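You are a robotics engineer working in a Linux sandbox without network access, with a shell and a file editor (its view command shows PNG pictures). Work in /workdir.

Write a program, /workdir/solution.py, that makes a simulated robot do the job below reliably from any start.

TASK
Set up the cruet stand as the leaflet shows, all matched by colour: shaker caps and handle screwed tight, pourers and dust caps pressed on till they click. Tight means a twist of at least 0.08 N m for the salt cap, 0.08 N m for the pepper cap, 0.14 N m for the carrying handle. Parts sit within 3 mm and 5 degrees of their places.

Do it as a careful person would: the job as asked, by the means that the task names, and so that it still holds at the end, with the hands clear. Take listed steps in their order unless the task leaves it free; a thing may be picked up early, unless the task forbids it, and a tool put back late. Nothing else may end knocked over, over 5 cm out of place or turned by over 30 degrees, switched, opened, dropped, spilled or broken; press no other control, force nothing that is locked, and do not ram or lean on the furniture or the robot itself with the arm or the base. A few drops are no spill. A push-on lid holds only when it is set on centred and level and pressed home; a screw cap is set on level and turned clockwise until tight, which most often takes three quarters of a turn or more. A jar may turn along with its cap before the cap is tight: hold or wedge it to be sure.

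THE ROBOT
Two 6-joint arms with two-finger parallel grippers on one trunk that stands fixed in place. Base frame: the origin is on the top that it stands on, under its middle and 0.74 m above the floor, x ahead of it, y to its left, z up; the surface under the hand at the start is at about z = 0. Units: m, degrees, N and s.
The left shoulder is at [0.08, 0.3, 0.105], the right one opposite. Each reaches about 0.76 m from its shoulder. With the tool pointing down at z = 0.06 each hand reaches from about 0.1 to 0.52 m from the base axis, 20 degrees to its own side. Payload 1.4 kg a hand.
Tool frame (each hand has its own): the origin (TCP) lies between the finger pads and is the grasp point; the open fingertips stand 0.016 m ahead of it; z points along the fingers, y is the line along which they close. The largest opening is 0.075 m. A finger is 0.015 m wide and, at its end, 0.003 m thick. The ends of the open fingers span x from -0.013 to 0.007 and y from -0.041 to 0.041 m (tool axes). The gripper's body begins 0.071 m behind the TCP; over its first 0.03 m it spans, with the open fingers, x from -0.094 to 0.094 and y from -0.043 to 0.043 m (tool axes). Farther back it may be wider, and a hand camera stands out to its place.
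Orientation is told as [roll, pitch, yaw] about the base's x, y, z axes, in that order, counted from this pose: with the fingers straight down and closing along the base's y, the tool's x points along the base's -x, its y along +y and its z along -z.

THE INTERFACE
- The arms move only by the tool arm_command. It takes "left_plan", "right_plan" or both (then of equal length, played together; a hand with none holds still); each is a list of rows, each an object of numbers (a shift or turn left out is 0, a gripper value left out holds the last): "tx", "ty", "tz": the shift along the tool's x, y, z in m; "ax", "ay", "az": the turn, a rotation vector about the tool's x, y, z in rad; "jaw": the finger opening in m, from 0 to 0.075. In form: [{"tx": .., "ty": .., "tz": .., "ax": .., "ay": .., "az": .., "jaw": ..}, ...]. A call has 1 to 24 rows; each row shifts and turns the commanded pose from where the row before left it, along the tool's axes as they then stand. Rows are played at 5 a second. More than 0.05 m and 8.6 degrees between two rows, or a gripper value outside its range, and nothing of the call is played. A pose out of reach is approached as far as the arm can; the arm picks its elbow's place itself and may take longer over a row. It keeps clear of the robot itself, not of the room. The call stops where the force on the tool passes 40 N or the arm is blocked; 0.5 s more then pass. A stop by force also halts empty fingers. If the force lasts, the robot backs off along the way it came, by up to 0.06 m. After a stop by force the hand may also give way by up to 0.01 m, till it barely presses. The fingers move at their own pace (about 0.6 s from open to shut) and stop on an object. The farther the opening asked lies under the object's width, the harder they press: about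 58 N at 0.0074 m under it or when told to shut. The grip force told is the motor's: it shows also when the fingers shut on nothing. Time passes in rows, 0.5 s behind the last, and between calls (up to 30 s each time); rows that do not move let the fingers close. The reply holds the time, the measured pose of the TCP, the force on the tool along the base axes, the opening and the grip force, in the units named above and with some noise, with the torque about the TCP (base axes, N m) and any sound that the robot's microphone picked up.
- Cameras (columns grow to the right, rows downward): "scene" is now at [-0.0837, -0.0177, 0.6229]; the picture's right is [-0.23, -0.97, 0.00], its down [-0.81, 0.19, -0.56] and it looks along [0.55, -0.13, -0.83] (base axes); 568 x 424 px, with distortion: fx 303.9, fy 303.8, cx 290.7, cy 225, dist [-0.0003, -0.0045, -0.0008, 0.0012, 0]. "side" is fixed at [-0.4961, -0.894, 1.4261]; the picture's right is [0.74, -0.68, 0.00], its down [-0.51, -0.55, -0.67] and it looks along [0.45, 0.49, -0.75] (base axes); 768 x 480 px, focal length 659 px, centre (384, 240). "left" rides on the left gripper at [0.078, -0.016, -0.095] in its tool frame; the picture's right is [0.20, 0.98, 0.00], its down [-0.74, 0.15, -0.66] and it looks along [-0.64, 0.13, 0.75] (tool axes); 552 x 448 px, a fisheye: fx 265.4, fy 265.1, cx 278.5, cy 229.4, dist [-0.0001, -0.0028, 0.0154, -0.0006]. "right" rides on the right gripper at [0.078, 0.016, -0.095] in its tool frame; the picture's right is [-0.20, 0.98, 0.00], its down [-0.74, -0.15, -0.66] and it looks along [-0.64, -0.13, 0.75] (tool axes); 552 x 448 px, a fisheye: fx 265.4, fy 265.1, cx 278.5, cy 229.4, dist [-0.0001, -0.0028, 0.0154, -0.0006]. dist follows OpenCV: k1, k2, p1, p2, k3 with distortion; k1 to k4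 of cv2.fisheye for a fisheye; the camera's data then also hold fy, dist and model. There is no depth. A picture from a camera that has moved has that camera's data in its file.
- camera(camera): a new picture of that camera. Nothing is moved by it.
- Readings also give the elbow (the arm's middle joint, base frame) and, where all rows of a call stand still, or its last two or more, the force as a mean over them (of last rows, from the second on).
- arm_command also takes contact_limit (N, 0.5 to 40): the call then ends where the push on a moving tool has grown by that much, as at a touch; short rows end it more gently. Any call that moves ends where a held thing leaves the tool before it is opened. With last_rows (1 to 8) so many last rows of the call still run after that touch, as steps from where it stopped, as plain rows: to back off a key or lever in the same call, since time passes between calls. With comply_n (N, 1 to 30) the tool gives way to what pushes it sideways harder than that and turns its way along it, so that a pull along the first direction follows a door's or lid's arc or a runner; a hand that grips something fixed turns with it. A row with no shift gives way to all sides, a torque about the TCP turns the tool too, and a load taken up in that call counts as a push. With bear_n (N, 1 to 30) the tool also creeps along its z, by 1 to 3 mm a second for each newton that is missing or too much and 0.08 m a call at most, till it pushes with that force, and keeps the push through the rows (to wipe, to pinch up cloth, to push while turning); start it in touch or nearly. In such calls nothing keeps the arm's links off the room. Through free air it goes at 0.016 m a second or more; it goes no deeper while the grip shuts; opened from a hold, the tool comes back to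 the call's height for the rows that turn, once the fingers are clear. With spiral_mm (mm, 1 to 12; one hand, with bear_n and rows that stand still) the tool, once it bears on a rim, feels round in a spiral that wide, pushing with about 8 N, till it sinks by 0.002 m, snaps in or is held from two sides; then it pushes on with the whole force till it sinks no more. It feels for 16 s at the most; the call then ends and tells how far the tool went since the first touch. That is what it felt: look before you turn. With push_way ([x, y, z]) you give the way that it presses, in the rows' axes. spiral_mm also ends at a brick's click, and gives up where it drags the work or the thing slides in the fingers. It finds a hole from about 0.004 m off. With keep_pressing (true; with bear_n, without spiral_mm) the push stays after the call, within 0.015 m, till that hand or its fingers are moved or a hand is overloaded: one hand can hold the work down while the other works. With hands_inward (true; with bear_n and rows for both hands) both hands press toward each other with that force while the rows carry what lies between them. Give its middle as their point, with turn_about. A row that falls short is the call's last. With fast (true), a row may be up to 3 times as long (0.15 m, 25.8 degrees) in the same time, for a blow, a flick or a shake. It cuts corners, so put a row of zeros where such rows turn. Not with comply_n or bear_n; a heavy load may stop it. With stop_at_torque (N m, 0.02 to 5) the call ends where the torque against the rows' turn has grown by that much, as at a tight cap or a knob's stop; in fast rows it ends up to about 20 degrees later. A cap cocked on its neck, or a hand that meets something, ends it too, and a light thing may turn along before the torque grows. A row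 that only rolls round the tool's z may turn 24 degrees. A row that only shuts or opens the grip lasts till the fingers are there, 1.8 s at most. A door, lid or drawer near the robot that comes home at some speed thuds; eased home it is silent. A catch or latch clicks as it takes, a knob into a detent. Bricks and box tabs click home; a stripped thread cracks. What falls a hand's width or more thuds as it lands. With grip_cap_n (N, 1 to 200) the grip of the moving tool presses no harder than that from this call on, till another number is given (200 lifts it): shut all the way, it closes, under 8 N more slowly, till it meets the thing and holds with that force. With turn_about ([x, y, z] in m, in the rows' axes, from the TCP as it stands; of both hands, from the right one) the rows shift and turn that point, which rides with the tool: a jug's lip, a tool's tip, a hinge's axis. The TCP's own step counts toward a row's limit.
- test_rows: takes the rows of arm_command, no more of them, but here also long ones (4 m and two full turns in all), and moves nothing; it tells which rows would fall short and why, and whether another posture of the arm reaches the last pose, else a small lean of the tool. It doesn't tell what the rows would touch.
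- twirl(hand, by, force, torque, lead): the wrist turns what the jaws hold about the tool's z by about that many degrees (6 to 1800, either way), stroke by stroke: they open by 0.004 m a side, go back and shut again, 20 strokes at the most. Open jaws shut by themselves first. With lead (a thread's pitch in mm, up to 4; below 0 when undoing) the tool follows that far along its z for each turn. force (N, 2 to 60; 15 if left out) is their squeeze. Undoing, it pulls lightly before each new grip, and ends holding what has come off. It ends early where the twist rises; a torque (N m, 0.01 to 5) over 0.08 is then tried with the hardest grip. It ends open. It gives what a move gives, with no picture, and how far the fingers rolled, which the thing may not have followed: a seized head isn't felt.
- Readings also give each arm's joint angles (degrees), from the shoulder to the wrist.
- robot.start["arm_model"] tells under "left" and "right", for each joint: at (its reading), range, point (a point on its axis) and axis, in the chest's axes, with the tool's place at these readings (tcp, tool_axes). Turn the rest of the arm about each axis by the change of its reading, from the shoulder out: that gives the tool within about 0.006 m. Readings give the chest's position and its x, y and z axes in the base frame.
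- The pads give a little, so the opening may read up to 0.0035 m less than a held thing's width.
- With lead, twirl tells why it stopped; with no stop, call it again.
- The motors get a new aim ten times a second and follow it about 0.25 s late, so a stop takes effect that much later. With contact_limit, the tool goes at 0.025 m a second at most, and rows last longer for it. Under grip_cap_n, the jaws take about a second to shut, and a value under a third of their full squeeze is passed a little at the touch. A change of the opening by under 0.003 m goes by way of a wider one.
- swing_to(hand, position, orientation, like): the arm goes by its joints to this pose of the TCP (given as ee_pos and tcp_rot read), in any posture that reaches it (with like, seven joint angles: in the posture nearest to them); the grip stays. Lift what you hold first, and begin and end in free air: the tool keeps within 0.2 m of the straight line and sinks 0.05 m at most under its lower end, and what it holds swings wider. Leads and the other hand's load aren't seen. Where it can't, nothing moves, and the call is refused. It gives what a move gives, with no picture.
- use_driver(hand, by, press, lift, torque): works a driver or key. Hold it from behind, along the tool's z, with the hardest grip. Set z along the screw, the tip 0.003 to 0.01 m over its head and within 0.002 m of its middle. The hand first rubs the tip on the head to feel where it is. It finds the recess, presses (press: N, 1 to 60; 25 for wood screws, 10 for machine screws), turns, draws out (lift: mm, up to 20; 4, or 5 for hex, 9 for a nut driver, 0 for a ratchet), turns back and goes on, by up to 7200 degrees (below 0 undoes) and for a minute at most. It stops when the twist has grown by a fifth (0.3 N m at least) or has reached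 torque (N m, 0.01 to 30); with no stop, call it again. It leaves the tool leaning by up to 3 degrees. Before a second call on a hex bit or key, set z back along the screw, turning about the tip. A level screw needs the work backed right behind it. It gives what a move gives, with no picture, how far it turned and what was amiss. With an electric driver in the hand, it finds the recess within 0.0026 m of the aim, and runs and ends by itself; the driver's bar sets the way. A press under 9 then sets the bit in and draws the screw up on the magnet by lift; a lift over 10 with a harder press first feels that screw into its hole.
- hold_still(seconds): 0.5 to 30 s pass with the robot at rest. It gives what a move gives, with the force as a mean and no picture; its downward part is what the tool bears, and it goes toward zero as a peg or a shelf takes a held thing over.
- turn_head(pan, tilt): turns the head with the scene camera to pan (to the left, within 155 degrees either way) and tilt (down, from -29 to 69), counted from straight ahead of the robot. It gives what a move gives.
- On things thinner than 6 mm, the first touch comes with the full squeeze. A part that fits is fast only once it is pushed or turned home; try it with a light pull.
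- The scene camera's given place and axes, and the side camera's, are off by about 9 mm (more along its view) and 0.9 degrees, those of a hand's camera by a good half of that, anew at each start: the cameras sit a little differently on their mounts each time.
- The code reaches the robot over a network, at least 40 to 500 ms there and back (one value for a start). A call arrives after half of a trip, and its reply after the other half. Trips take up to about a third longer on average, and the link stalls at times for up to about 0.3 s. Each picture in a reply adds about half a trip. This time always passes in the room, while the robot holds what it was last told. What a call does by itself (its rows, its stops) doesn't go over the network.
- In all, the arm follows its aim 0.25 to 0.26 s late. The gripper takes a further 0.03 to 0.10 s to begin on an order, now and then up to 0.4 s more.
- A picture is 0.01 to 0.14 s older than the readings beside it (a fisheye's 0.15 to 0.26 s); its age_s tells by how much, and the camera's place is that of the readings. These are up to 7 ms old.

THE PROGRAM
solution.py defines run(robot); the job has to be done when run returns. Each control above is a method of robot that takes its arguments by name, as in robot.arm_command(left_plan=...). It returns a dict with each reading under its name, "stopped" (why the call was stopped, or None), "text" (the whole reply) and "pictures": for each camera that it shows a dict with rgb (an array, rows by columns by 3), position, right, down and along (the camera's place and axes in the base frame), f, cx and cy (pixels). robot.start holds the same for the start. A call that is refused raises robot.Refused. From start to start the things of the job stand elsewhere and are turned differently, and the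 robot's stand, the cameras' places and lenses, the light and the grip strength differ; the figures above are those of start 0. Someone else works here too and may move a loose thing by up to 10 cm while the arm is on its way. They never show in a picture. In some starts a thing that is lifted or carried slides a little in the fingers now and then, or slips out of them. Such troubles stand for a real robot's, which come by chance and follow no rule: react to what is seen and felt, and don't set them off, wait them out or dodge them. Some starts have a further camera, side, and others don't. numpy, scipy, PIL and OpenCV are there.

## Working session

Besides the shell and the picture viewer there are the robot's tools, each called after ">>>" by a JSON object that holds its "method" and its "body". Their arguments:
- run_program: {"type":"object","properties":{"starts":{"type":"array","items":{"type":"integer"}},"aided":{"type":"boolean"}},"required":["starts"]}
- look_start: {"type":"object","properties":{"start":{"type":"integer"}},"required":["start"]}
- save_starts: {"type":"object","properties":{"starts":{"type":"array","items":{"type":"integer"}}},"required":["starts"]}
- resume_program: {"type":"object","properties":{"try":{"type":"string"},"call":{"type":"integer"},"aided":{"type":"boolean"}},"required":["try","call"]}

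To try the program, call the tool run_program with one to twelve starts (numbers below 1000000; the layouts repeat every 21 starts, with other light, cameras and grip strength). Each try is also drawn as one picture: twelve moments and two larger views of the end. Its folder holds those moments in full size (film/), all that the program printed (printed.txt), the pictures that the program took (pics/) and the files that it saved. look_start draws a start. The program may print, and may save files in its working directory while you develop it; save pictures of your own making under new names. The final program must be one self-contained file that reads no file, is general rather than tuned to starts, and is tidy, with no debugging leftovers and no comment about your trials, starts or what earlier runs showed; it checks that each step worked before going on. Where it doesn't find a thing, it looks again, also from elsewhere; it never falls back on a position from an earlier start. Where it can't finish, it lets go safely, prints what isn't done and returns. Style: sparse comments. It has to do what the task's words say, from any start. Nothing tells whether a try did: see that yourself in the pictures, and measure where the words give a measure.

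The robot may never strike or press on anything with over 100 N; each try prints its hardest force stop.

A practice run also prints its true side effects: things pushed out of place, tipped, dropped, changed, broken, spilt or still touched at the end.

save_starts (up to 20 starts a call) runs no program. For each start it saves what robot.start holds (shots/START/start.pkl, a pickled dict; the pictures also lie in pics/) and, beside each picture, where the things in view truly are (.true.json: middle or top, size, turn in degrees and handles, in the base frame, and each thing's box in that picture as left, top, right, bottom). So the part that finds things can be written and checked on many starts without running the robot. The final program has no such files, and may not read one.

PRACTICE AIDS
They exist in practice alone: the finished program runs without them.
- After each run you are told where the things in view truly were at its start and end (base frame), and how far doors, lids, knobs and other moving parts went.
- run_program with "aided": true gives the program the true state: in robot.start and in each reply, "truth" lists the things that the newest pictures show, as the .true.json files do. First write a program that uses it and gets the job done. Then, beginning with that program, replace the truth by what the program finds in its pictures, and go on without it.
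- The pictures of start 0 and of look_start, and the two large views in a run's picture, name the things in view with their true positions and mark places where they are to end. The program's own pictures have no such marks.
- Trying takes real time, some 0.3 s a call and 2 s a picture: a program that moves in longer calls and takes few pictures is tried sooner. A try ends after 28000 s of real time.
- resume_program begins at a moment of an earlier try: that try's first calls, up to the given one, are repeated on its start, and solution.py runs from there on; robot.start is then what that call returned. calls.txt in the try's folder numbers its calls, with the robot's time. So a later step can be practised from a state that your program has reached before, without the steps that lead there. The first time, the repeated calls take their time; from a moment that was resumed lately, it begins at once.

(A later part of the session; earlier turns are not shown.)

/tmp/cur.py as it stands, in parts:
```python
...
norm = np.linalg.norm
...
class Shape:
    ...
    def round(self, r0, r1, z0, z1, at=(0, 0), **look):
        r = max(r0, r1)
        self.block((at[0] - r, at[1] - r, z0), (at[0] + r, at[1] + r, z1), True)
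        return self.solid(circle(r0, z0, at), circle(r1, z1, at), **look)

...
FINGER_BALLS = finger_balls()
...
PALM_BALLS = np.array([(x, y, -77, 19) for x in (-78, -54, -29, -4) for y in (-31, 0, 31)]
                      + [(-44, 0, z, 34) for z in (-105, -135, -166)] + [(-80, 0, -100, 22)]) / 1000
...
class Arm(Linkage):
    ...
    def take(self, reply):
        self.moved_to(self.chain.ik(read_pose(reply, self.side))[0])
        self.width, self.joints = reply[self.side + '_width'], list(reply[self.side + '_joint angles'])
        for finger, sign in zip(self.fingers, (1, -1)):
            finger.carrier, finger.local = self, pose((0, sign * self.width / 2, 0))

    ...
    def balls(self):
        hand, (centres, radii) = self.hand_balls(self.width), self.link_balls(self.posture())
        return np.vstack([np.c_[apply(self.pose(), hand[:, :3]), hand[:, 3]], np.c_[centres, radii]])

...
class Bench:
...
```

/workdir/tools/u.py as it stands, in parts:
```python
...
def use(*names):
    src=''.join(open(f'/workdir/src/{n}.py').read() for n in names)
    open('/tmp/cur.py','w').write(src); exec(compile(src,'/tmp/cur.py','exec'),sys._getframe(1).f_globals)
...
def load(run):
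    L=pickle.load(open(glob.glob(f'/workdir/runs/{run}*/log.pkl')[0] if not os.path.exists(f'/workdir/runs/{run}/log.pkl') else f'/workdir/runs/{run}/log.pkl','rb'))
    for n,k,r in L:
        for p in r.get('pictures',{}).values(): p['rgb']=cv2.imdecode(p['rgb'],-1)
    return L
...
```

```bash
cd /workdir; cat src/dev.py src/x5.py; ls tools; cat tools/u.py tools/ov.py tools/t.sh tools/replay.py tools/fake.py tools/ed.py
```

```text
# ---- development only
import pickle, re, os, traceback


class Logged:
    def __init__(s, robot):
        s.r = robot; s.start = robot.start; s.Refused = robot.Refused; s.log = [('start', {}, robot.start)]; s.truth = {}; s.note(robot.start); s.t = 0

    def note(s, r):
        for t in r.get('truth', []): s.truth[t['name']] = t
        s.t = r.get('time_s', getattr(s, 't', 0)); s.last = r if 'time_s' in r else s.last

    def __getattr__(s, name):
        def f(**k):
            try:
                r = getattr(s.r, name)(**k)
            except s.Refused as e:
                s.log.append((name, k, {'refused': str(e)})); print('REFUSED', name, e); raise
            s.log.append((name, k, r)); s.note(r); odd(name, r)
            return r
        return f

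    def save(s):
        out = []
        for n, k, r in s.log:
            r = dict(r)
            if 'pictures' in r: r['pictures'] = {c: dict(p, rgb=cv2.imencode('.png', p['rgb'])[1]) for c, p in r['pictures'].items()}
            out.append((n, k, r))
        pickle.dump(out, open('log.pkl', 'wb'))


np.set_printoptions(suppress=True, precision=2, linewidth=220)


def true_pose(t, body):
    tilt, yaw = t.get('tilt', 0), t['yaw']
    if 'base' in t['name'] or 'board' in t['name']:
        return pose((t['centre'][0], t['centre'][1], t['foot_top_z'][0]), rotz(yaw + 90))
    R = rotz(yaw) @ (rotx(tilt) if 'handle' in t['name'] else roty(tilt))
    if 'cap' in t['name'] and 8 < tilt < 45 and t['centre'][2] < 0.025: R = roty(-tilt)
    return pose(np.array(t['centre']) - R @ body.shape.middle, R)


def from_truth(job, truth):
    b = job.bench
    b.board.put(true_pose(truth['cruet board'], b.board), spread(8, 0.5, 0.05, 1))
    job.base.put(true_pose(truth['cruet base'], job.base), spread(1, 0.2, 0.05, 0.5), b.board)
    for s in job.seats:
        t = s.thing; T = true_pose(truth[t.name], t)
        t.put(T, spread(5, 0.2, 0.1, 5) if tilt_of(T) < 1 or tilt_of(T) > 179 else spread(5, 3, 8, 10), b.board)


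DEV = {}


def odd(name, r):
    if name == 'camera': return
    lines = [l for l in r['text'].split('\n') if not re.match(r'(time_s|left_|right_|chest|head pan|truth|(left|right) joints allow|stops so far|heard)', l) and l.strip()]
    if lines or r['stopped'] or r.get('heard'): trace('   TEXT', (r['stopped'] or ' / '.join(lines))[:110], r.get('heard') or '')


def trace(*a, seat=None, level=0):
    if 'robot' not in DEV: return
    r = DEV['robot']; extra = ''
    if seat and seat.thing.local is None: seat = None
    if seat and r.truth:
        m = seat.miss(); t, h = r.truth[seat.thing.name], r.truth[seat.host.name if seat.host.name != 'base' else 'cruet base']
        H = true_pose(dict(h, tilt=0), seat.host); S = H @ seat.local
        d = (np.array(t['centre']) - apply(S, seat.thing.shape.middle)) * 1000
        e = (seat.thing.centre() - apply(seat.pose(), seat.thing.shape.middle)) * 1000
        extra = f"| est {e.round(1)} t{tilt_of(m):.1f} y{yaw_of(m):.1f} true {d.round(0)} t{t['tilt']} y{wrap(t['yaw'] - h['yaw']):.0f}"
    elif seat:
        m = seat.miss(); extra = f"| est {(m[:3, 3] * 1000).round(1)} t{tilt_of(m):.1f} y{yaw_of(m):.1f}"
    print(f"[{len(r.log) - 1} {r.t:.0f}s]", *[np.round(x, 1) if isinstance(x, (np.ndarray, float)) else x for x in a], extra, file=DEV['out'], flush=True)


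def hook(robot):
    DEV['robot'] = robot = Logged(robot); DEV['out'] = open('trace.txt', 'w'); depth = [0]
    look = Bench.look

    def plain(x):
        if isinstance(x, (Body, Linkage)): return ('member', x.belief.members.index(x))
        if isinstance(x, Grip): return ('grip', vars(x))
        if isinstance(x, (list, tuple)): return ('list', [plain(y) for y in x])
        return ('raw', x)

    def record(cls, name):
        f = getattr(cls, name)

        def g(self, *a, **k):
            if not depth[0]:
                robot.log[-1][2].setdefault('events', []).append((cls.__name__, name, plain(self) if cls is Body else plain(a[0].grip) if cls is Job else None, plain(a), {n: plain(v) for n, v in k.items()}))
            depth[0] += 1
            try: return f(self, *a, **k)
            finally: depth[0] -= 1
        setattr(cls, name, g)

    def logged_look(self, *cameras, **k):
        out = look(self, *cameras, **k); log = robot.log
        for k, view in enumerate(self.views[-len(cameras):]):
            mine = [s for s in out if s.view is view]
            log[len(log) - len(cameras) + k][2]['overlay'] = [(s.body.name, s.uv.astype(np.float32), s.support, s.filled, s.share) for s in mine]
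            if quality(mine) < 0.42: trace('   POOR VIEW', k, '%.2f' % quality(mine))
        return out
    Bench.look = logged_look
    for cls, names in ((Job, ('attach', 'detach')), (Body, ('loosen', 'put')), (Bench, ('look', 'views_from'))):
        for name in names: record(cls, name)
    return robot


class Finder:
    def __init__(s, bench, base, seats): s.bench, s.base, s.seats, s.first = bench, base, seats, True

    def update(s):
        b = s.bench; robot = b.robot
        if s.first:
            s.first = False
            b.turn_head(0, 60); robot.camera(camera='scene')
            b.board.put(true_pose(robot.truth['cruet board'], b.board), spread(8, 0.5, 0.05, 1))
            s.base.put(true_pose(robot.truth['cruet base'], s.base), spread(1, 0.2, 0.05, 0.5), b.board)
            s.truthful([])
            b.look(None)
            for arm in b.arms:
                for offset, distance in (((0, 0.12, 0.03), 0.34), ((-0.06, 0.25, 0.03), 0.28)):
                    b.peer(arm, around(apply(s.base.pose(), vec(*offset) * (1, arm.outward, 1)), 0.06), distance, 50)
                    b.look(arm)
                if arm.outward < 0:
                    for p in ((0.25, -0.42, 0.1), (0.12, -0.52, 0.02), (0.2, -0.3, 0.1)):
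                        b.peer(arm, around(vec(*p), 0.06), 0.3, 45); b.look(arm)
                b.park(arm)
            b.turn_head(-50, 55); b.look(None); b.turn_head(0, 60)
            s.truthful([x.thing for x in s.seats if x.thing.local is None]); b.keep_high = False
        else:
            S = b.look(None)
            s.truthful([x.thing for x in s.seats if not x.entered()], True)

    def truthful(s, things, check=False):
        b = s.bench; truth = b.robot.truth
        off = s.base.pose()[:3, 3] - true_pose(truth['cruet base'], s.base)[:3, 3]
        if norm(off) > 0.02: print('BASE MOVED', off); s.base.put(true_pose(truth['cruet base'], s.base), spread(8, .2, .05, 3), b.board); off = 0 * off
        for t in things or [x.thing for x in s.seats if x.thing.name in truth]:
            T = pose(off) @ true_pose(truth[t.name], t)
            if check and t.local is not None and norm(t.centre() - apply(T, t.shape.middle)) < 0.006: continue
            if check: print('REFOUND', t.name, truth[t.name]['centre'], truth[t.name]['tilt'], None if t.local is None else t.centre())
            t.put(T, spread(4, 0.2, 0.1, 5) if tilt_of(T) < 1 or tilt_of(T) > 179 else spread(4, 3, 8, 10), b.board)


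def run(robot):
    robot = hook(robot)
    try:
        job = Job(robot)
        job.prepare(); job.finder.update()
        for seat in job.seats:
            job.complete(seat)
            if not seat.done: break
        job.empty_hands(); job.clear_hands()
        print('done', sum(s.done for s in job.seats), 't', robot.t)
    except Exception:
        traceback.print_exc()
    robot.save()
a1.py
a2.py
b1.py
b2.py
b3.py
b4.py
b5.py
b6.py
c1.py
c2.py
c3.py
c4.py
c5.py
c6.py
c7.py
c8.py
cam.py
col.py
crop.py
d1.py
drift.py
e1.py
ed.py
fake.py
fitlib.py
g1.py
g2.py
g3.py
g4.py
g5.py
g6.py
jq.py
kin.py
lay.py
lib.py
m.py
ov.py
p1.py
r0.py
replay.py
shape.py
sheet.py
t.sh
tr.sh
u.py
w1.py
"""offline helpers on the current sources"""
import sys,pickle,glob,time,os
def use(*names):
    src=''.join(open(f'/workdir/src/{n}.py').read() for n in names)
    open('/tmp/cur.py','w').write(src); exec(compile(src,'/tmp/cur.py','exec'),sys._getframe(1).f_globals)
import numpy as np,cv2
np.set_printoptions(suppress=True,linewidth=220,precision=2)
def load(run):
    L=pickle.load(open(glob.glob(f'/workdir/runs/{run}*/log.pkl')[0] if not os.path.exists(f'/workdir/runs/{run}/log.pkl') else f'/workdir/runs/{run}/log.pkl','rb'))
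    for n,k,r in L:
        for p in r.get('pictures',{}).values(): p['rgb']=cv2.imdecode(p['rgb'],-1)
    return L
def bright(rgb,g=.7): return (255*(np.asarray(rgb)[:,:,2::-1]/255.)**g).astype(np.uint8)
def tile(ims,cols,size=None,name='out/m.png'):
    if size: ims=[cv2.resize(i,size,interpolation=cv2.INTER_AREA) for i in ims]
    ims=list(ims)
    while len(ims)%cols: ims.append(ims[0]*0)
    cv2.imwrite('/workdir/'+name,np.vstack([np.hstack(ims[i:i+cols]) for i in range(0,len(ims),cols)]))
def dots(im,uv,col,scale,r=.9):
    for p in uv:
        if np.all(np.abs(p)<5000): cv2.circle(im,(int((p[0]+.5)*scale*16-8),int((p[1]+.5)*scale*16-8)),int(r*16),col,-1,cv2.LINE_AA,4)
import json
def truths(n):
    T={}
    for m in (n,n+21,n-21):
        for f in glob.glob(f'/workdir/shots/{m}/pics/*.true.json'):
            j=json.load(open(f))
            for x in (j if isinstance(j,list) else j['things']): T.setdefault(x['name'],x)
    return T
class Still:
    def __init__(s,n): s.start=pickle.load(open(f'/workdir/shots/{n}/start.pkl','rb'))
"""ov.py RUN cols size idx[:name[:half]] ... -> overlays"""
from u import *
L=load(sys.argv[1]); cols,size=int(sys.argv[2]),int(sys.argv[3]); ims=[]
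for a in sys.argv[4:]:
    a=a.split(':'); i=int(a[0])
    while L[i][0]!='camera': i-=1
    n,k,r=L[i]; im=bright(r['pictures'][k['camera']]['rgb']); ov=r.get('overlay',[])
    c,h=np.array(im.shape[1::-1])/2,im.shape[1]/2
    if len(a)>1:
        m=[o for o in ov if a[1].replace('_',' ') in o[0]]
        if m: uv=m[0][1]; c=(uv.min(0)+uv.max(0))/2; h=float(a[2]) if len(a)>2 else max(np.ptp(uv,axis=0).max()*.7,30)
    s=size/2/h; M=np.array([[s,0,(.5-c[0]+h)*s-.5],[0,s,(.5-c[1]+h)*s-.5]]); im=cv2.warpAffine(im,M,(size,size),flags=cv2.INTER_CUBIC)
    for o in ov: dots(im,o[1]@M[:,:2].T+M[:,2],(0,255,255) if o[2]>.3 else (255,0,255),1,.8)
    if k['camera']!='scene': im=im[::-1,::-1].copy()
    cv2.putText(im,f"{i} {k['camera']}",(3,14),0,.5,(0,255,255),1); ims.append(im)
    print(i,' '.join(f"{o[0][:9]}:{o[2]:.2f}/{o[3]:.2f}" for o in ov))
tile(ims,cols)
#!/bin/sh
# t.sh RUN [first-call last-call] [grep -v pattern]
awk -v a=${2:-0} -v b=${3:-99999} '{n=substr($1,2)+0; if(n>=a&&n<=b)print}' /workdir/runs/$1/trace.txt | grep -v -E "${4:-guess}" | sed -e 's/np.float64//g' -e 's/np.float32//g' -e 's/[()]//g' -e 's/  */ /g' -e 's/\[ /[/g' -e 's/ \]/]/g' -e 's/\. / /g' -e 's/\.\]/]/g' -e 's/\(\.[0-9][0-9]\)[0-9]*/\1/g' | cut -c1-170
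"""replays the belief part of a logged try; cb(job, index, views, sightings, truth) after each look"""
from u import *
SRC=[n for n in 'geo vision parts belief arm bench find things plan job dev x5'.split() if os.path.exists(f'/workdir/src/{n}.py')]
use(*SRC)
time.sleep=lambda s:None
def replay(L,cb,upto=10**9):
    class Rp:
        start=L[0][2]; i=0
        def camera(s,camera): s.i+=1; assert L[s.i][1]['camera']==camera; return L[s.i][2]
    r=Rp(); job=Job(r); b=job.bench; M=b.belief.members; truth={}
    def un(x):
        k,v=x
        if k=='member': return M[v]
        if k=='list': return [un(y) for y in v]
        if k=='grip': g=Grip(0,0,0,0); vars(g).update(v); return g
        return v
    done=-1
    while r.i<min(len(L),upto):
        if done<r.i:
            done=r.i
            for t in L[r.i][2].get('truth',[]): truth[t['name']]=t
            for cls,name,me,a,k in L[r.i][2].get('events',[]):
                a=un(a); k={n:un(v) for n,v in k.items()}
                if cls=='Body':
                    if r.i==0: continue
                    getattr(un(me),name)(*a,**k)
                elif cls=='Job':
                    a[0].grip=un(me) if me else a[1].grips[9] if name=='attach' else a[0].grip
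                    getattr(job,name)(*a,**k)
                elif name=='views_from':
                    for arm,v in zip(a,b.views_from(*a)):
                        if r.i<3: v.shapes=[]; b.belief.align([v],arm.fingers,[])
                else:
                    S=b.look(*a,**k)
                    for t in L[r.i][2].get('truth',[]): truth[t['name']]=t
                    cb(job,r.i,b.views[-len(a):],S,truth)
            if done<r.i: continue
        r.i+=1
        if r.i>=len(L): break
        n,k,rep=L[r.i]
        if n=='turn_head': b.head.local=None
        if 'left_ee_pos' in rep: [a.take(rep) for a in b.arms]
    return job
"""kinematic stand-in for the robot: checks that the job code runs"""
from u import *
use('geo','vision','parts','belief','arm','bench','things','plan','job','dev','x5')
time.sleep=lambda s:None
class Fake:
    class Refused(Exception): pass
    def __init__(s,n):
        s.start=pickle.load(open(f'/workdir/shots/{n}/start.pkl','rb')); s.r=dict(s.start,stopped=None,text=''); s.T={h:read_pose(s.r,h) for h in('left','right')}
    def out(s):
        for a in job.bench.arms:
            h=a.side; q=a.chain.ik(s.T[h])[0]; q0=a.chain.ik(read_pose(s.r,h))[0]
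            q=np.clip(q0,q-a.SAG-a.DRAG,q-a.SAG+a.DRAG); T=a.chain.fk(q)
            R=T[:3,:3]@DOWN; s.r[h+'_ee_pos']=T[:3,3]; s.r[h+'_tcp_rot']=np.degrees([np.arctan2(R[2,1],R[2,2]),-np.arcsin(R[2,0]),np.arctan2(R[1,0],R[0,0])])
        return dict(s.r)
    def turn_head(s,**k): return s.out()
    def swing_to(s,hand,position,orientation,like): s.T[hand]=read_pose({'_ee_pos':position,'_tcp_rot':orientation},''); return s.out()
    def arm_command(s,**k):
        for a in job.bench.arms:
            h=a.side
            for r in k.get(h+'_plan',[]):
                s.T[h]=s.T[h]@twist(vec(*[r.get(a,0) for a in('tx','ty','tz','ax','ay','az')])); s.r['time_s']+=.2
                if 'jaw' in r: s.r[h+'_width']=r['jaw'] or a.grip.width
                s.out()
        s.r['time_s']+=.8
        return s.out()
Seat.entered=lambda s: s.thing.local is not None and -.02<s.height()<s.depth-.002 and norm(s.miss()[:2,3])<.02
Job.sees=lambda s,*a,**k: True
def turn_(f):
    def g(s,arm,seat,angle,step):
        f(s,arm,seat,angle,step); return seat.height()<.0003
    return g
Job.turn=turn_(Job.turn)
def push_(f):
    def g(s,arm,seat,F):
        f(s,arm,seat,F); s.bench.clicks+=F[-1]>10
    return g
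Job.push=push_(Job.push)
for n in map(int,sys.argv[1:]):
    t0=time.time(); r=Fake(n); job=Job(r); b=job.bench
    job.clear_hands(); b.keep_high=False; from_truth(job,truths(n)); job.finder.update=lambda:None
    for seat in job.seats:
        if seat.thing.kind=='handle':
            def sees(s,thing,*a,guesses=()):
                if len(guesses)>3 and seat.height()<.0003 and s.watchers: thing.put(*guesses[0])
                return True
            Job.sees=sees
        job.complete(seat); print(seat.thing.name,seat.done,int(r.r['time_s']),end='; ')
    job.clear_hands(); print('\n',n,'%.0fs'%(time.time()-t0))
def sub(f,a,b,n=1):
    p=f'/workdir/src/{f}.py'; s=open(p).read(); assert s.count(a)>=1,(f,a); open(p,'w').write(s.replace(a,b) if n==0 else s.replace(a,b,n))
def cut(f,a,b,new):
    p=f'/workdir/src/{f}.py'; s=open(p).read(); i=s.index(a); j=s.index(b,i); open(p,'w').write(s[:i]+new+s[j:])
```

```bash
cd /workdir/tools; OPENBLAS_NUM_THREADS=1 python3 -m cProfile -s cumtime fake.py 4 2>&1 | cut -c1-150 | grep -v '^$' | head -45; du -sh /workdir/runs; df -h /workdir | tail -1
```

```text
salt shaker True 50; pepper shaker True 98; salt cap True 337; pepper cap True 562; oil cruet True 612; vinegar cruet True 658; oil pourer True 730; v
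 4 39s
         16065943 function calls (15896538 primitive calls) in 39.655 seconds
   Ordered by: cumulative time
   ncalls  tottime  percall  cumtime  percall filename:lineno(function)
    414/1    0.005    0.000   39.656   39.656 {built-in method builtins.exec}
        1    0.000    0.000   39.655   39.655 fake.py:1(<module>)
       11    0.000    0.000   38.439    3.494 cur.py:1504(complete)
     3040    3.916    0.001   26.472    0.009 cur.py:1079(clearance)
        3    0.000    0.000   21.356    7.119 cur.py:1766(screw)
      100    0.208    0.002   21.323    0.213 cur.py:1117(route)
       87    0.002    0.000   21.318    0.245 cur.py:1161(travel)
       29    0.001    0.000   20.561    0.709 cur.py:1755(stroke)
     1667    0.091    0.000   17.847    0.011 cur.py:1123(free)
        1    0.001    0.001   17.762   17.762 cur.py:1779(screw_handle)
       44    0.003    0.000   16.431    0.373 cur.py:1549(reach_for)
   488859    9.617    0.000    9.617    0.000 {method 'reduce' of 'numpy.ufunc' objects}
    51666    2.871    0.000    8.863    0.000 cur.py:357(distance)
       11    0.004    0.000    8.503    0.773 cur.py:1656(insert)
       11    0.000    0.000    7.342    0.667 cur.py:1631(fetch)
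       13    0.001    0.000    6.865    0.528 cur.py:1646(watch)
       13    0.001    0.000    6.849    0.527 cur.py:1228(peer)
      726    0.058    0.000    5.961    0.008 cur.py:1352(rate)
      376    0.006    0.000    5.559    0.015 cur.py:906(follow)
       11    0.002    0.000    4.550    0.414 cur.py:1584(pick)
    11078    3.261    0.000    4.378    0.000 cur.py:1240(ball_gap)
    40063    1.621    0.000    4.347    0.000 cur.py:132(frames)
       13    0.039    0.003    4.001    0.308 cur.py:1191(viewpoints)
       39    0.038    0.001    3.850    0.099 cur.py:1198(rank)
   133888    0.071    0.000    3.524    0.000 {method 'max' of 'numpy.ndarray' objects}
      442    0.045    0.000    3.489    0.008 cur.py:865(play)
    68872    0.066    0.000    3.468    0.000 fromnumeric.py:2589(all)
    90088    0.142    0.000    3.468    0.000 fromnumeric.py:89(_wrapreduction_any_all)
   133957    0.041    0.000    3.453    0.000 _methods.py:41(_amax)
       29    0.046    0.002    3.233    0.111 cur.py:1447(plan_stroke)
      661    0.008    0.000    3.072    0.005 cur.py:991(call)
      628    0.004    0.000    3.041    0.005 cur.py:845(call)
       32    0.000    0.000    3.034    0.095 cur.py:1187(park)
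       15    0.002    0.000    2.906    0.194 cur.py:1395(plan_grasp)
      481    0.010    0.000    2.899    0.006 cur.py:1367(best_hold)
      100    0.002    0.000    2.802    0.028 cur.py:1171(drive)
      628    0.032    0.000    2.766    0.004 fake.py:17(arm_command)
     3040    0.176    0.000    2.742    0.001 cur.py:834(freedom)
     5473    0.148    0.000    2.638    0.000 fake.py:9(out)
   237596    0.825    0.000    2.627    0.000 _linalg.py:2623(norm)
3.2G	/workdir/runs
/dev/vda        252G  4.8G   77G   6% /
```

```bash
cd /workdir/tools; python3 - <<'E'
from u import *
import collections
L=pickle.load(open('/workdir/runs/017_start25/log.pkl','rb'))
print(collections.Counter((n,tuple(r.get('pictures',{}))) for n,k,r in L))
print(L[20][0],L[20][2].keys())
E
ls -la /workdir/runs/017_start25 | head -20; ls /workdir/runs/017_start25/pics | wc -l; du -sh /workdir/runs/017_start25/*; python3 -c "
import numpy; numpy.show_config()" | grep -i -E 'name|openblas conf' | head; python3 -c "import threadpoolctl"; env | grep -i thread
```

```text
Counter({('arm_command', ()): 699, ('camera', ('right',)): 194, ('camera', ('left',)): 126, ('swing_to', ()): 39, ('camera', ('scene',)): 31, ('turn_head', ()): 3, ('start', ('scene', 'right', 'left', 'side')): 1})
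camera dict_keys(['stopped', 'text', 'taken', 'truth', 'pictures', 'overlay'])
total 130300
drwxr-xr-x  4 agent agent      4096 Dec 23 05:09 .
drwxr-xr-x 39 agent agent      4096 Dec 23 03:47 ..
-rw-r--r--  1 agent agent     24812 Jan  1  1970 calls.txt
drwxr-xr-x  2 agent agent      4096 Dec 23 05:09 film
-rw-r--r--  1 agent agent   1283080 Jan  1  1970 film.png
-rw-r--r--  1 agent agent 131875020 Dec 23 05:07 log.pkl
drwxr-xr-x  2 agent agent     32768 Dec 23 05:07 pics
-rw-r--r--  1 agent agent       146 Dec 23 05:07 printed.txt
-rw-r--r--  1 agent agent     93093 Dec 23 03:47 solution.py
-rw-r--r--  1 agent agent     80820 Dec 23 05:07 trace.txt
710
28K	/workdir/runs/017_start25/calls.txt
2.6M	/workdir/runs/017_start25/film
1.3M	/workdir/runs/017_start25/film.png
126M	/workdir/runs/017_start25/log.pkl
121M	/workdir/runs/017_start25/pics
4.0K	/workdir/runs/017_start25/printed.txt
92K	/workdir/runs/017_start25/solution.py
84K	/workdir/runs/017_start25/trace.txt
      "name": "gcc",
      "name": "cython",
      "name": "gcc",
      "name": "scipy-openblas",
      "openblas configuration": "OpenBLAS 0.3.30  USE64BITINT DYNAMIC_ARCH NO_AFFINITY Haswell MAX_THREADS=64",
      "name": "scipy-openblas",
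      "openblas configuration": "OpenBLAS 0.3.30  USE64BITINT DYNAMIC_ARCH NO_AFFINITY Haswell MAX_THREADS=64",
numpy/__config__.py:155: UserWarning: Install `pyyaml` for better output
  warnings.warn("Install `pyyaml` for better output", stacklevel=1)
Traceback (most recent call last):
  File "<string>", line 1, in <module>
    import threadpoolctl
ModuleNotFoundError: No module named 'threadpoolctl'
```

```bash
cd /workdir/tools; ./t.sh 017_start37 740 1000 'guess|sees|turn |reach miss' | head -120
```

```text
[741 1304s] width 6.1 6.0 
[743 1306s] hold changed [-4.6 -0 2.3] 2.2 
[745 1312s] hold changed [8.8 0.5 -1.9] 2.3 
[752 1355s] hold changed [-0.3 -0 -0.3] 1.9 
[761 1373s] hold changed [-0.2 -0 -0.2] 0.5 
[761 1373s] entry miss [-0 -1.9] tilt 0.2 yaw -0.5 h 8.9 | est [-0.5 -2.5 20.8] t1.1 y-143.0 true [-1 -2 25] t1 y-50
[767 1382s] hold changed [0.2 -0 -0.2] 0.2 
[767 1382s] entry miss [0.5 -0.5] tilt 0.2 yaw -0.0 h 11.0 | est [-0.3 -1.5 23] t1.6 y-142.5 true [-1 -1 28] t2 y-50
[768 1388s] in 8 | est [0.6 0.1 6.3] t1.1 y-142.6 true [1 0 11] t1 y-50
[771 1391s] hold changed [-2.1 -0.1 -0.2] 0.1 
[771 1391s] down | est [0.6 0.2 1.1] t1.0 y-142.5 true [0 0 4] t0 y-50
[774 1397s] TEXT the left forearm leant on something, up to 13 N 
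[777 1399s] released | est [0.3 -0.1 4] t0.2 y-150.9 true [0 0 4] t0 y-59
[777 1399s] stroke left 80 105.0 80 
[788 1430s] width 7.1 7.8 
[797 1446s] stroke done False by 80.2 followed 77.8 | est [0.8 -0.1 4.6] t0.3 y131.3 true [0 0 4] t0 y-139
[797 1446s] stroke right 80 105.0 90 
[804 1467s] width 7.1 7.8 
[812 1480s] stroke done False by 89.9 followed 87.6 | est [0.1 -0.2 4.7] t0.1 y43.7 true [0 0 4] t0 y133
[812 1480s] stroke right 80 105.0 90 
[821 1505s] width 7.3 7.8 
[828 1517s] stroke done False by 89.2 followed 80.2 | est [-0.1 -0 4.1] t0.2 y-36.6 true [0 0 4] t0 y49
[828 1517s] stroke left 80 105.0 80 
[830 1528s] TEXT left hand out of reach, approached as far as the arm can: row 8 row 8: the arm would meet the other arm; shor 
[830 1528s] TROUBLE the left arm was stopped on its way 
[836 1540s] == carrying handle 
[836 1540s] stroke left 80 105.0 80 
[841 1554s] width 7.2 7.8 
[850 1568s] stroke done False by 80.0 followed 83.1 | est [0.1 -0 4.3] t0.2 y-119.7 true [0 0 3] t0 y-28
[850 1568s] stroke left 80 105.0 80 
[852 1581s] TEXT left hand out of reach, approached as far as the arm can: row 16 row 16: the arm would meet the other arm; sh 
[852 1581s] TROUBLE the left arm was stopped on its way 
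[857 1591s] == carrying handle 
[857 1591s] stroke left 80 105.0 80 
[864 1610s] width 7.1 7.8 
[872 1623s] stroke done False by 79.9 followed 77.4 | est [0 -0.1 3.9] t0.3 y162.6 true [0 0 3] t0 y-107
[872 1623s] stroke left 80 105.0 80 
[874 1633s] TEXT the left forearm leant on something, up to 16 N 
[875 1635s] TEXT left hand out of reach, approached as far as the arm can: row 4 row 4: the arm would meet the other arm; shor 
[875 1635s] TROUBLE the left arm was stopped on its way 
[876 1636s] TEXT the left forearm leant on something, up to 26 N 
[877 1638s] TEXT the left forearm leant on something, up to 26 N 
[882 1647s] == carrying handle 
[882 1647s] stroke left 80 105.0 80 
[889 1665s] width 7.3 7.8 
[897 1678s] stroke done False by 79.9 followed 80.1 | est [0.1 0 3.6] t0.1 y82.5 true [0 0 3] t0 y177
[897 1678s] stroke left 80 105.0 80 
[900 1690s] TEXT left hand out of reach, approached as far as the arm can: row 3 row 3: the arm would meet the other arm; shor 
[903 1692s] TEXT left hand out of reach, approached as far as the arm can: row 1 row 1: the arm would meet the other arm; shor 
[906 1694s] TEXT left hand out of reach, approached as far as the arm can: row 1 row 1: the arm would meet the other arm; shor 
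[909 1696s] TEXT left hand out of reach, approached as far as the arm can: row 1 row 1: the arm would meet the other arm; shor 
[912 1698s] TEXT left hand out of reach, approached as far as the arm can: row 1 row 1: the arm would meet the other arm; shor 
[915 1700s] TEXT left hand out of reach, approached as far as the arm can: row 1 row 1: the arm would meet the other arm; shor 
[918 1702s] TEXT left hand out of reach, approached as far as the arm can: row 1 row 1: the arm would meet the other arm; shor 
[919 1702s] TROUBLE the fingers do not come to rest round the carrying handle 
[928 1720s] == carrying handle 
[928 1720s] stroke left 80 105.0 80 
[935 1740s] width 7.4 7.8 
[943 1754s] stroke done False by 79.9 followed 80.8 | est [-0 -0.1 2.9] t0.2 y1.6 true [0 0 3] t0 y97
[943 1754s] stroke left 80 105.0 80 
[945 1768s] TEXT left hand out of reach, approached as far as the arm can: row 12 row 12: the arm would meet the robot's body; 
[945 1768s] TROUBLE the left arm was stopped on its way 
[950 1778s] == carrying handle 
[950 1778s] stroke left 80 105.0 80 
[957 1796s] width 7.3 7.8 
[965 1810s] stroke done False by 79.3 followed 72.5 | est [0.9 0 2.5] t0.3 y-70.8 true [0 0 3] t0 y19
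[965 1810s] stroke left 80 105.0 80 
[967 1822s] TEXT left hand out of reach, approached as far as the arm can: row 22 row 22: the arm would meet the other arm; sh 
[967 1822s] TROUBLE the left arm was stopped on its way 
[969 1825s] TEXT the left forearm leant on something, up to 31 N / hardest press of base, trunk or arm so far: 32 N 
[970 1827s] TEXT hardest press of base, trunk or arm so far: 32 N 
[971 1830s] TEXT hardest press of base, trunk or arm so far: 32 N 
[971 1830s] TROUBLE the left arm was stopped on its way 
[972 1832s] TEXT hardest press of base, trunk or arm so far: 32 N 
[973 1835s] TEXT hardest press of base, trunk or arm so far: 32 N 
```

```bash
cd /workdir/tools; cat > aa.py <<'E'
from u import *
use('geo','vision','parts','belief','arm','bench')
L=pickle.load(open(f'/workdir/runs/{sys.argv[1]}/log.pkl','rb'))
class R: start=L[0][2]
for p in R.start['pictures'].values(): p['rgb']=cv2.imdecode(p['rgb'],-1)
b=Bench(R())
nf=len(FINGER_BALLS)
names=['finger']*2*nf+['palm%d'%i for i in range(len(PALM_BALLS))]+['stalk']*5+['lens']+['upper%d'%i for i in range(5)]+['fore%d'%i for i in range(6)]+['w1','w2']
import re
for i,(n,k,r) in enumerate(L):
    if 'left_ee_pos' not in r: continue
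    for a in b.arms: a.take(r)
    A,B=[a.balls() for a in b.arms]
    D=norm(A[:,None,:3]-B[:,:3],axis=2)-A[:,3:]-B[:,3]
    j,m=np.unravel_index(D.argmin(),D.shape)
    flag=re.findall(r'[^\n:;]*(?:other arm|leant)[^\n;]*',r['text']+str(r['stopped']))
    if flag or D.min()<float(sys.argv[2]): print(i,n,'%.0f'%(D.min()*1000),names[j],names[m],np.degrees(b.arms[0].q).round(),np.degrees(b.arms[1].q).round(),flag[:1])
E
python3 aa.py 017_start37 0.02 | cut -c1-200; python3 aa.py 017_start26 0.015 | cut -c1-200
```

```text
96 arm_command 20 finger finger [-43.  12.  91.  54.  23.  46.] [ 44. -16. 126.  25.  19.  51.] []
99 arm_command 20 finger finger [-43.  12.  91.  54.  23.  46.] [ 44. -16. 127.  25.  19.  51.] []
100 arm_command 20 finger finger [-43.  12.  91.  54.  23.  46.] [ 44. -16. 127.  25.  19.  51.] []
135 arm_command 16 finger lens [-44.  -3. 134. -12.  53.  96.] [35. 16. 85. 75.  5. 39.] []
138 arm_command 16 finger lens [-44.  -3. 134. -12.  53.  97.] [35. 16. 85. 75.  5. 39.] []
139 arm_command 17 finger lens [-44.  -3. 134. -12.  53.  97.] [35. 16. 85. 75.  5. 39.] []
140 swing_to 17 finger lens [-44.  -3. 134. -12.  53.  97.] [35. 16. 85. 75.  5. 39.] []
182 arm_command 20 finger finger [-50.  25.  63.  83.   5.  31.] [ 78.  -8. 132.   2.  31. -73.] []
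183 arm_command 20 finger finger [-50.  25.  63.  82.   5.  31.] [ 78.  -8. 132.   2.  31. -73.] []
186 arm_command 16 finger finger [-51.  23.  65.  84.   8.  59.] [ 78.  -8. 132.   2.  31. -73.] []
187 arm_command 2 palm0 finger [-51.  22.  67.  87.  10.  89.] [ 78.  -8. 132.   2.  31. -73.] []
188 arm_command 2 palm0 finger [-51.  22.  67.  87.  10.  89.] [ 78.  -8. 132.   2.  31. -73.] []
189 arm_command 2 finger finger [-51.  22.  67.  86.  10.  89.] [ 79.  -8. 132.   2.  30. -73.] []
491 arm_command 18 finger lens [-50.  -8. 118.  20.  28.  76.] [30. 26. 58. 87.  5. 31.] []
492 arm_command 19 finger lens [-50.  -8. 118.  20.  28.  76.] [30. 26. 58. 87.  5. 31.] []
493 arm_command 19 finger lens [-50.  -8. 118.  20.  28.  76.] [30. 26. 58. 87.  5. 31.] []
496 arm_command 17 finger lens [-50.  -8. 118.  20.  28.  76.] [30. 26. 58. 87.  5. 31.] []
497 arm_command 18 finger lens [-50.  -8. 118.  20.  28.  76.] [30. 26. 58. 87.  5. 31.] []
500 arm_command 15 finger lens [-50.  -8. 118.  20.  29.  77.] [30. 29. 58. 87.  5. 31.] []
501 arm_command 9 finger lens [-50.  -8. 118.  20.  29.  77.] [30. 28. 62. 83.  5. 31.] []
504 swing_to 10 finger lens [-50.  -8. 118.  20.  29.  77.] [30. 28. 62. 83.  5. 31.] []
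505 arm_command 9 finger lens [-50.  -8. 118.  20.  29.  77.] [30. 28. 62. 83.  5. 31.] []
506 arm_command 9 finger lens [-50.  -8. 118.  20.  29.  77.] [30. 29. 62. 83.  5. 31.] []
507 arm_command 20 finger lens [-50.  -8. 118.  20.  29.  77.] [30. 28. 55. 92.  5. 31.] []
531 arm_command 19 finger finger [-40.  33.  33.  93.   2.   3.] [ 51. -15. 137. -12.  -1. -95.] []
534 arm_command 18 finger finger [-40.  26.  45.  84.   2.   3.] [ 51. -15. 137. -12.  -1. -95.] []
535 arm_command 17 finger finger [-40.  26.  45.  85.   2.   3.] [ 51. -15. 137. -12.  -1. -95.] []
536 arm_command 19 finger finger [-41.  26.  45.  84.   2.   3.] [ 51. -15. 137. -12.  -1. -95.] []
537 arm_command 18 finger finger [-41.  26.  45.  84.   2.   3.] [ 51. -15. 137. -12.  -1. -95.] []
540 arm_command 14 finger finger [-41.  28.  45.  84.   2.   3.] [ 51. -15. 137. -12.  -1. -95.] []
541 arm_command 10 finger finger [-40.  26.  50.  80.   2.   3.] [ 51. -15. 137. -12.  -1. -95.] []
544 arm_command 10 finger finger [-41.  26.  50.  80.   2.   3.] [ 51. -15. 137. -12.  -1. -95.] []
545 swing_to 10 finger finger [-41.  26.  50.  80.   2.   3.] [ 52. -15. 137. -12.  -1. -95.] []
546 arm_command 11 finger finger [-41.  26.  50.  80.   2.   3.] [ 51. -15. 137. -12.  -1. -95.] []
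547 arm_command 6 finger finger [-41.  26.  50.  80.   2.   3.] [ 51. -15. 137. -12.  -1. -95.] []
548 arm_command 11 finger finger [-41.  26.  42.  89.   2.   3.] [ 51. -15. 137. -12.  -1. -95.] []
584 arm_command 15 finger lens [-61.   2. 103.  28.  -1. 109.] [31. 20. 60. 82.  2.  4.] []
587 arm_command 15 finger lens [-61.   2. 103.  28.  -1. 109.] [31. 20. 60. 82.  2.  4.] []
588 arm_command 15 finger lens [-61.   2. 103.  28.  -1. 109.] [31. 20. 60. 82.  2.  4.] []
721 arm_command 18 finger lens [-43.   2.  85.  21.  21.   7.] [ 12.  15.  70.  90. -30. 110.] []
722 arm_command 13 finger lens [-43.   2.  85.  21.  20.   7.] [ 12.  14.  73.  88. -29. 110.] []
725 arm_command 14 finger lens [-43.   2.  85.  20.  20.   7.] [ 12.  14.  73.  88. -29. 110.] []
726 arm_command 13 finger lens [-43.   2.  85.  20.  20.   7.] [ 12.  14.  73.  88. -29. 110.] []
772 arm_command 18 w2 palm8 [-47.   6.  94.  62.  35. 106.] [43.  0. 77. 62.  8. 11.] []
773 arm_command 18 w2 palm8 [-47.   6.  94.  62.  35. 106.] [43.  0. 77. 62.  8. 11.] []
774 arm_command 12 w2 finger [-46.   6.  94.  62.  35. 106.] [42.  0. 77. 62. 10. 11.] ['the left forearm leant on something, up to 13 N']
830 arm_command 20 lens w2 [-41. -33. 101.  54. -48. -39.] [70. 18. 83. 80. 79. 91.] [' the arm would meet the other arm']
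852 arm_command 9 w2 lens [-64.  -5.  99.  51. -33. -36.] [40. -8. 76. 67. 11. 45.] [' the arm would meet the other arm']
853 swing_to 10 w2 lens [-64.  -5. 100.  51. -33. -36.] [40. -8. 76. 67. 11. 45.] []
874 arm_command 16 w2 lens [-77.  10.  89.  72. -76. -85.] [ 36. -10.  82.  67.   5.  32.] ['the left forearm leant on something, up to 16 N']
875 arm_command 12 w2 lens [-77.  16.  84.  70. -78. -77.] [ 35. -10.  82.  69.   9.  25.] [' the arm would meet the other arm']
876 swing_to 14 w2 lens [-77.  14.  85.  72. -78. -77.] [ 35. -10.  82.  69.   9.  28.] ['the left forearm leant on something, up to 26 N']
877 arm_command -17 palm9 lens [-77.  17.  55.  99. -77. -77.] [ 38. -10.  81.  61.   4.  43.] ['the left forearm leant on something, up to 26 N']
879 arm_command -23 palm9 lens [-77.  17.  55. 100. -77. -77.] [38. -9. 76. 64.  4. 43.] []
899 arm_command -0 palm0 lens [-77.   9.  93.  54. -66. -59.] [ 44. -17.  89.  51.  16.  29.] []
900 arm_command -13 palm15 lens [-76.  18.  83.  58. -75. -67.] [ 44. -17.  89.  50.  17.  29.] [' the arm would meet the other arm']
903 arm_command -13 palm15 lens [-76.  18.  83.  58. -76. -67.] [ 44. -17.  90.  50.  17.  29.] [' the arm would meet the other arm']
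906 arm_command -14 palm15 lens [-76.  18.  83.  58. -76. -67.] [ 44. -17.  90.  50.  17.  29.] [' the arm would meet the other arm']
909 arm_command -14 palm15 lens [-76.  18.  83.  58. -76. -68.] [ 44. -17.  90.  50.  17.  29.] [' the arm would meet the other arm']
912 arm_command -14 palm15 lens [-76.  18.  83.  58. -76. -67.] [ 44. -17.  89.  50.  17.  29.] [' the arm would meet the other arm']
915 arm_command -14 palm15 lens [-76.  18.  83.  58. -76. -68.] [ 44. -17.  90.  49.  17.  29.] [' the arm would meet the other arm']
918 arm_command -15 palm15 lens [-76.  18.  83.  58. -76. -68.] [ 44. -17.  90.  49.  17.  29.] [' the arm would meet the other arm']
921 arm_command -15 palm15 lens [-76.  18.  83.  59. -76. -68.] [ 44. -17.  90.  49.  17.  29.] []
922 arm_command -15 palm15 lens [-76.  18.  83.  58. -76. -67.] [ 44. -17.  90.  49.  17.  29.] []
923 arm_command -22 palm15 lens [-80.  26.  70.  90. -76. -95.] [ 44. -17.  90.  51.  14.  30.] []
924 arm_command -25 palm3 lens [ -80.   24.   66.  105.  -80. -114.] [ 44. -18.  89.  48.  14.  31.] []
947 arm_command 6 finger lens [-82.  -4.  63.  88. -40. -43.] [53.  0. 65. 71. 28. 34.] []
967 arm_command 9 w2 lens [-77.  16.  85.  74. -77. -76.] [ 35. -16.  90.  68.  18.  34.] [' the arm would meet the other arm']
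969 arm_command 0 palm9 lens [-77.   8.  67.  80. -81. -77.] [ 38. -15.  89.  57.   9.  55.] ['the left forearm leant on something, up to 31 N']
970 arm_command -28 palm9 lens [-77.   8.  66.  81. -82. -78.] [ 38. -12.  78.  65.   9.  55.] []
107 arm_command 15 finger palm11 [-38.  -5. 121.  -1.  41.  31.] [32. 24. 73. 76.  5. 32.] []
111 arm_command 15 finger finger [-38.  -5. 122.  -1.  41.  31.] [32. 24. 73. 76.  5. 32.] []
148 arm_command 11 palm0 finger [-43.  30.  56.  80.  -1. -12.] [ 15.  13.  89.  45. -59. -30.] []
149 arm_command 12 palm0 finger [-43.  30.  56.  81.  -1. -12.] [ 15.  13.  89.  45. -59. -30.] []
150 arm_command 6 finger finger [-43.  30.  56.  81.  -1. -12.] [ 15.  13.  89.  45. -59. -30.] []
306 arm_command 10 finger lens [-48.  -1. 131. -20.  33.  98.] [33. 23. 66. 83.  7. 32.] []
307 arm_command 10 finger lens [-48.  -1. 131. -20.  33.  98.] [33. 22. 67. 83.  7. 32.] []
310 arm_command -8 finger lens [-48.  -1. 131. -20.  32.  98.] [33. 22. 67. 84.  9. 41.] []
311 arm_command -8 finger lens [-48.  -1. 131. -20.  33.  98.] [33. 22. 67. 84.  9. 41.] []
312 arm_command -8 finger lens [-48.  -1. 131. -20.  32.  98.] [33. 22. 67. 84.  9. 41.] []
313 arm_command 14 finger lens [-48.  -1. 131. -20.  32.  98.] [33. 22. 59. 93.  8. 41.] []
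464 arm_command 14 finger finger [-38.  37.  49.  75. -12. -38.] [ 16.  31.  66.  65. -66. -68.] []
467 arm_command 14 finger finger [-38.  37.  49.  75. -12. -38.] [ 16.  31.  66.  65. -66. -68.] []
468 arm_command 8 finger finger [-38.  37.  49.  75. -12. -38.] [ 16.  31.  66.  65. -66. -68.] []
469 arm_command 15 finger finger [-39.  36.  44.  83. -12. -39.] [ 16.  31.  66.  65. -66. -69.] []
632 arm_command 13 finger palm2 [-27.  27.  56.  49.  22. -24.] [28. 18. 65. 69.  2.  0.] []
635 arm_command 13 finger palm2 [-27.  27.  56.  49.  22. -24.] [28. 18. 65. 68.  1.  0.] []
636 swing_to 13 finger palm2 [-27.  27.  56.  49.  23. -24.] [28. 18. 65. 68.  2.  0.] []
637 arm_command 13 finger palm2 [-27.  27.  56.  49.  23. -24.] [28. 18. 65. 68.  2.  0.] []
638 arm_command 13 finger palm2 [-27.  27.  56.  49.  23. -24.] [28. 18. 65. 68.  1.  0.] []
703 arm_command 14 finger finger [-36.  23.  52.  69.   1.  -3.] [ 15.  35.  36.  83. -52.  -5.] []
725 arm_command 12 finger finger [-25.  32.  50.  51.  43. -28.] [28. 19. 49. 80.  1.  1.] []
728 arm_command 12 finger finger [-25.  32.  50.  51.  43. -28.] [28. 17. 55. 76.  1.  0.] []
729 arm_command 13 finger finger [-25.  32.  50.  51.  43. -28.] [28. 17. 55. 76.  1. -0.] []
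730 arm_command 12 finger finger [-25.  32.  50.  51.  43. -28.] [28. 17. 55. 76.  1. -0.] []
731 swing_to 12 finger finger [-25.  32.  49.  51.  43. -28.] [28. 17. 55. 76.  1. -0.] []
732 arm_command 11 finger finger [-25.  32.  50.  51.  43. -28.] [28. 17. 55. 76.  0. -0.] []
735 arm_command 3 finger finger [-26.  32.  49.  51.  43. -28.] [28. 19. 55. 76.  0. -0.] []
736 arm_command -0 finger finger [-26.  32.  49.  51.  43. -28.] [28. 18. 59. 73.  0.  0.] []
739 arm_command 0 finger finger [-25.  32.  49.  51.  43. -28.] [28. 18. 59. 73.  0. -0.] []
740 arm_command -2 finger finger [-26.  32.  49.  51.  43. -28.] [28. 18. 59. 73.  0. -0.] []
746 arm_command 18 palm9 upper0 [-77.  47.  61. -11.  18.   0.] [-21. -33.  79.  93.   2.   2.] [' the arm would meet the other arm']
751 arm_command 10 palm6 upper0 [-80.  55.  52. -10.  13.  -0.] [-21. -33.  79.  93.   2.   2.] [' the arm would meet the other arm']
754 arm_command 9 palm6 upper0 [-80.  55.  52. -10.  13.  -0.] [-21. -33.  79.  93.   2.   2.] [' the arm would meet the other arm']
756 swing_to 10 palm6 upper0 [-80.  55.  53. -10.  13.  -0.] [-21. -33.  79.  93.   2.   2.] [' the arm was blocked (hand on the other arm)']
757 arm_command 10 palm9 upper0 [-80.  55.  47.  -6.  13.  -0.] [-21. -33.  79.  93.   2.   2.] [' the arm would meet the other arm']
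760 arm_command 10 palm9 upper0 [-80.  55.  47.  -5.  13.  -1.] [-21. -33.  79.  93.   2.   2.] [' the arm would meet the other arm']
763 arm_command 10 palm9 upper0 [-80.  55.  46.  -5.  13.  -1.] [-21. -33.  79.  93.   2.   2.] [' the arm would meet the other arm']
766 arm_command 10 palm9 upper0 [-80.  55.  46.  -6.  13.  -1.] [-21. -33.  79.  93.   2.   2.] []
767 arm_command 10 palm9 upper0 [-80.  55.  46.  -6.  13.  -1.] [-21. -33.  79.  93.   2.   2.] []
768 arm_command 9 palm9 upper0 [-80.  55.  46.  -5.  13.  -1.] [-21. -33.  79.  93.   2.   2.] [' the arm would meet the other arm']
770 arm_command 9 palm9 upper0 [-80.  55.  46.  -5.  13.  -1.] [-21. -33.  79.  93.   2.   2.] [' the arm would meet the other arm']
779 arm_command 15 finger lens [-75.  24.  67.   8.  34.   4.] [-21. -33.  79.  93.   2.   2.] []
849 arm_command 14 finger palm1 [-30.  20.  41.  84.  54.  79.] [58. 14. 96. 22. 76. 41.] []
850 arm_command 15 finger palm1 [-30.  20.  41.  84.  54.  79.] [58. 15. 96. 23. 76. 41.] []
907 arm_command 15 finger palm1 [-30.  21.  40.  84.  55.  79.] [58. 14. 96. 22. 75. 40.] []
```

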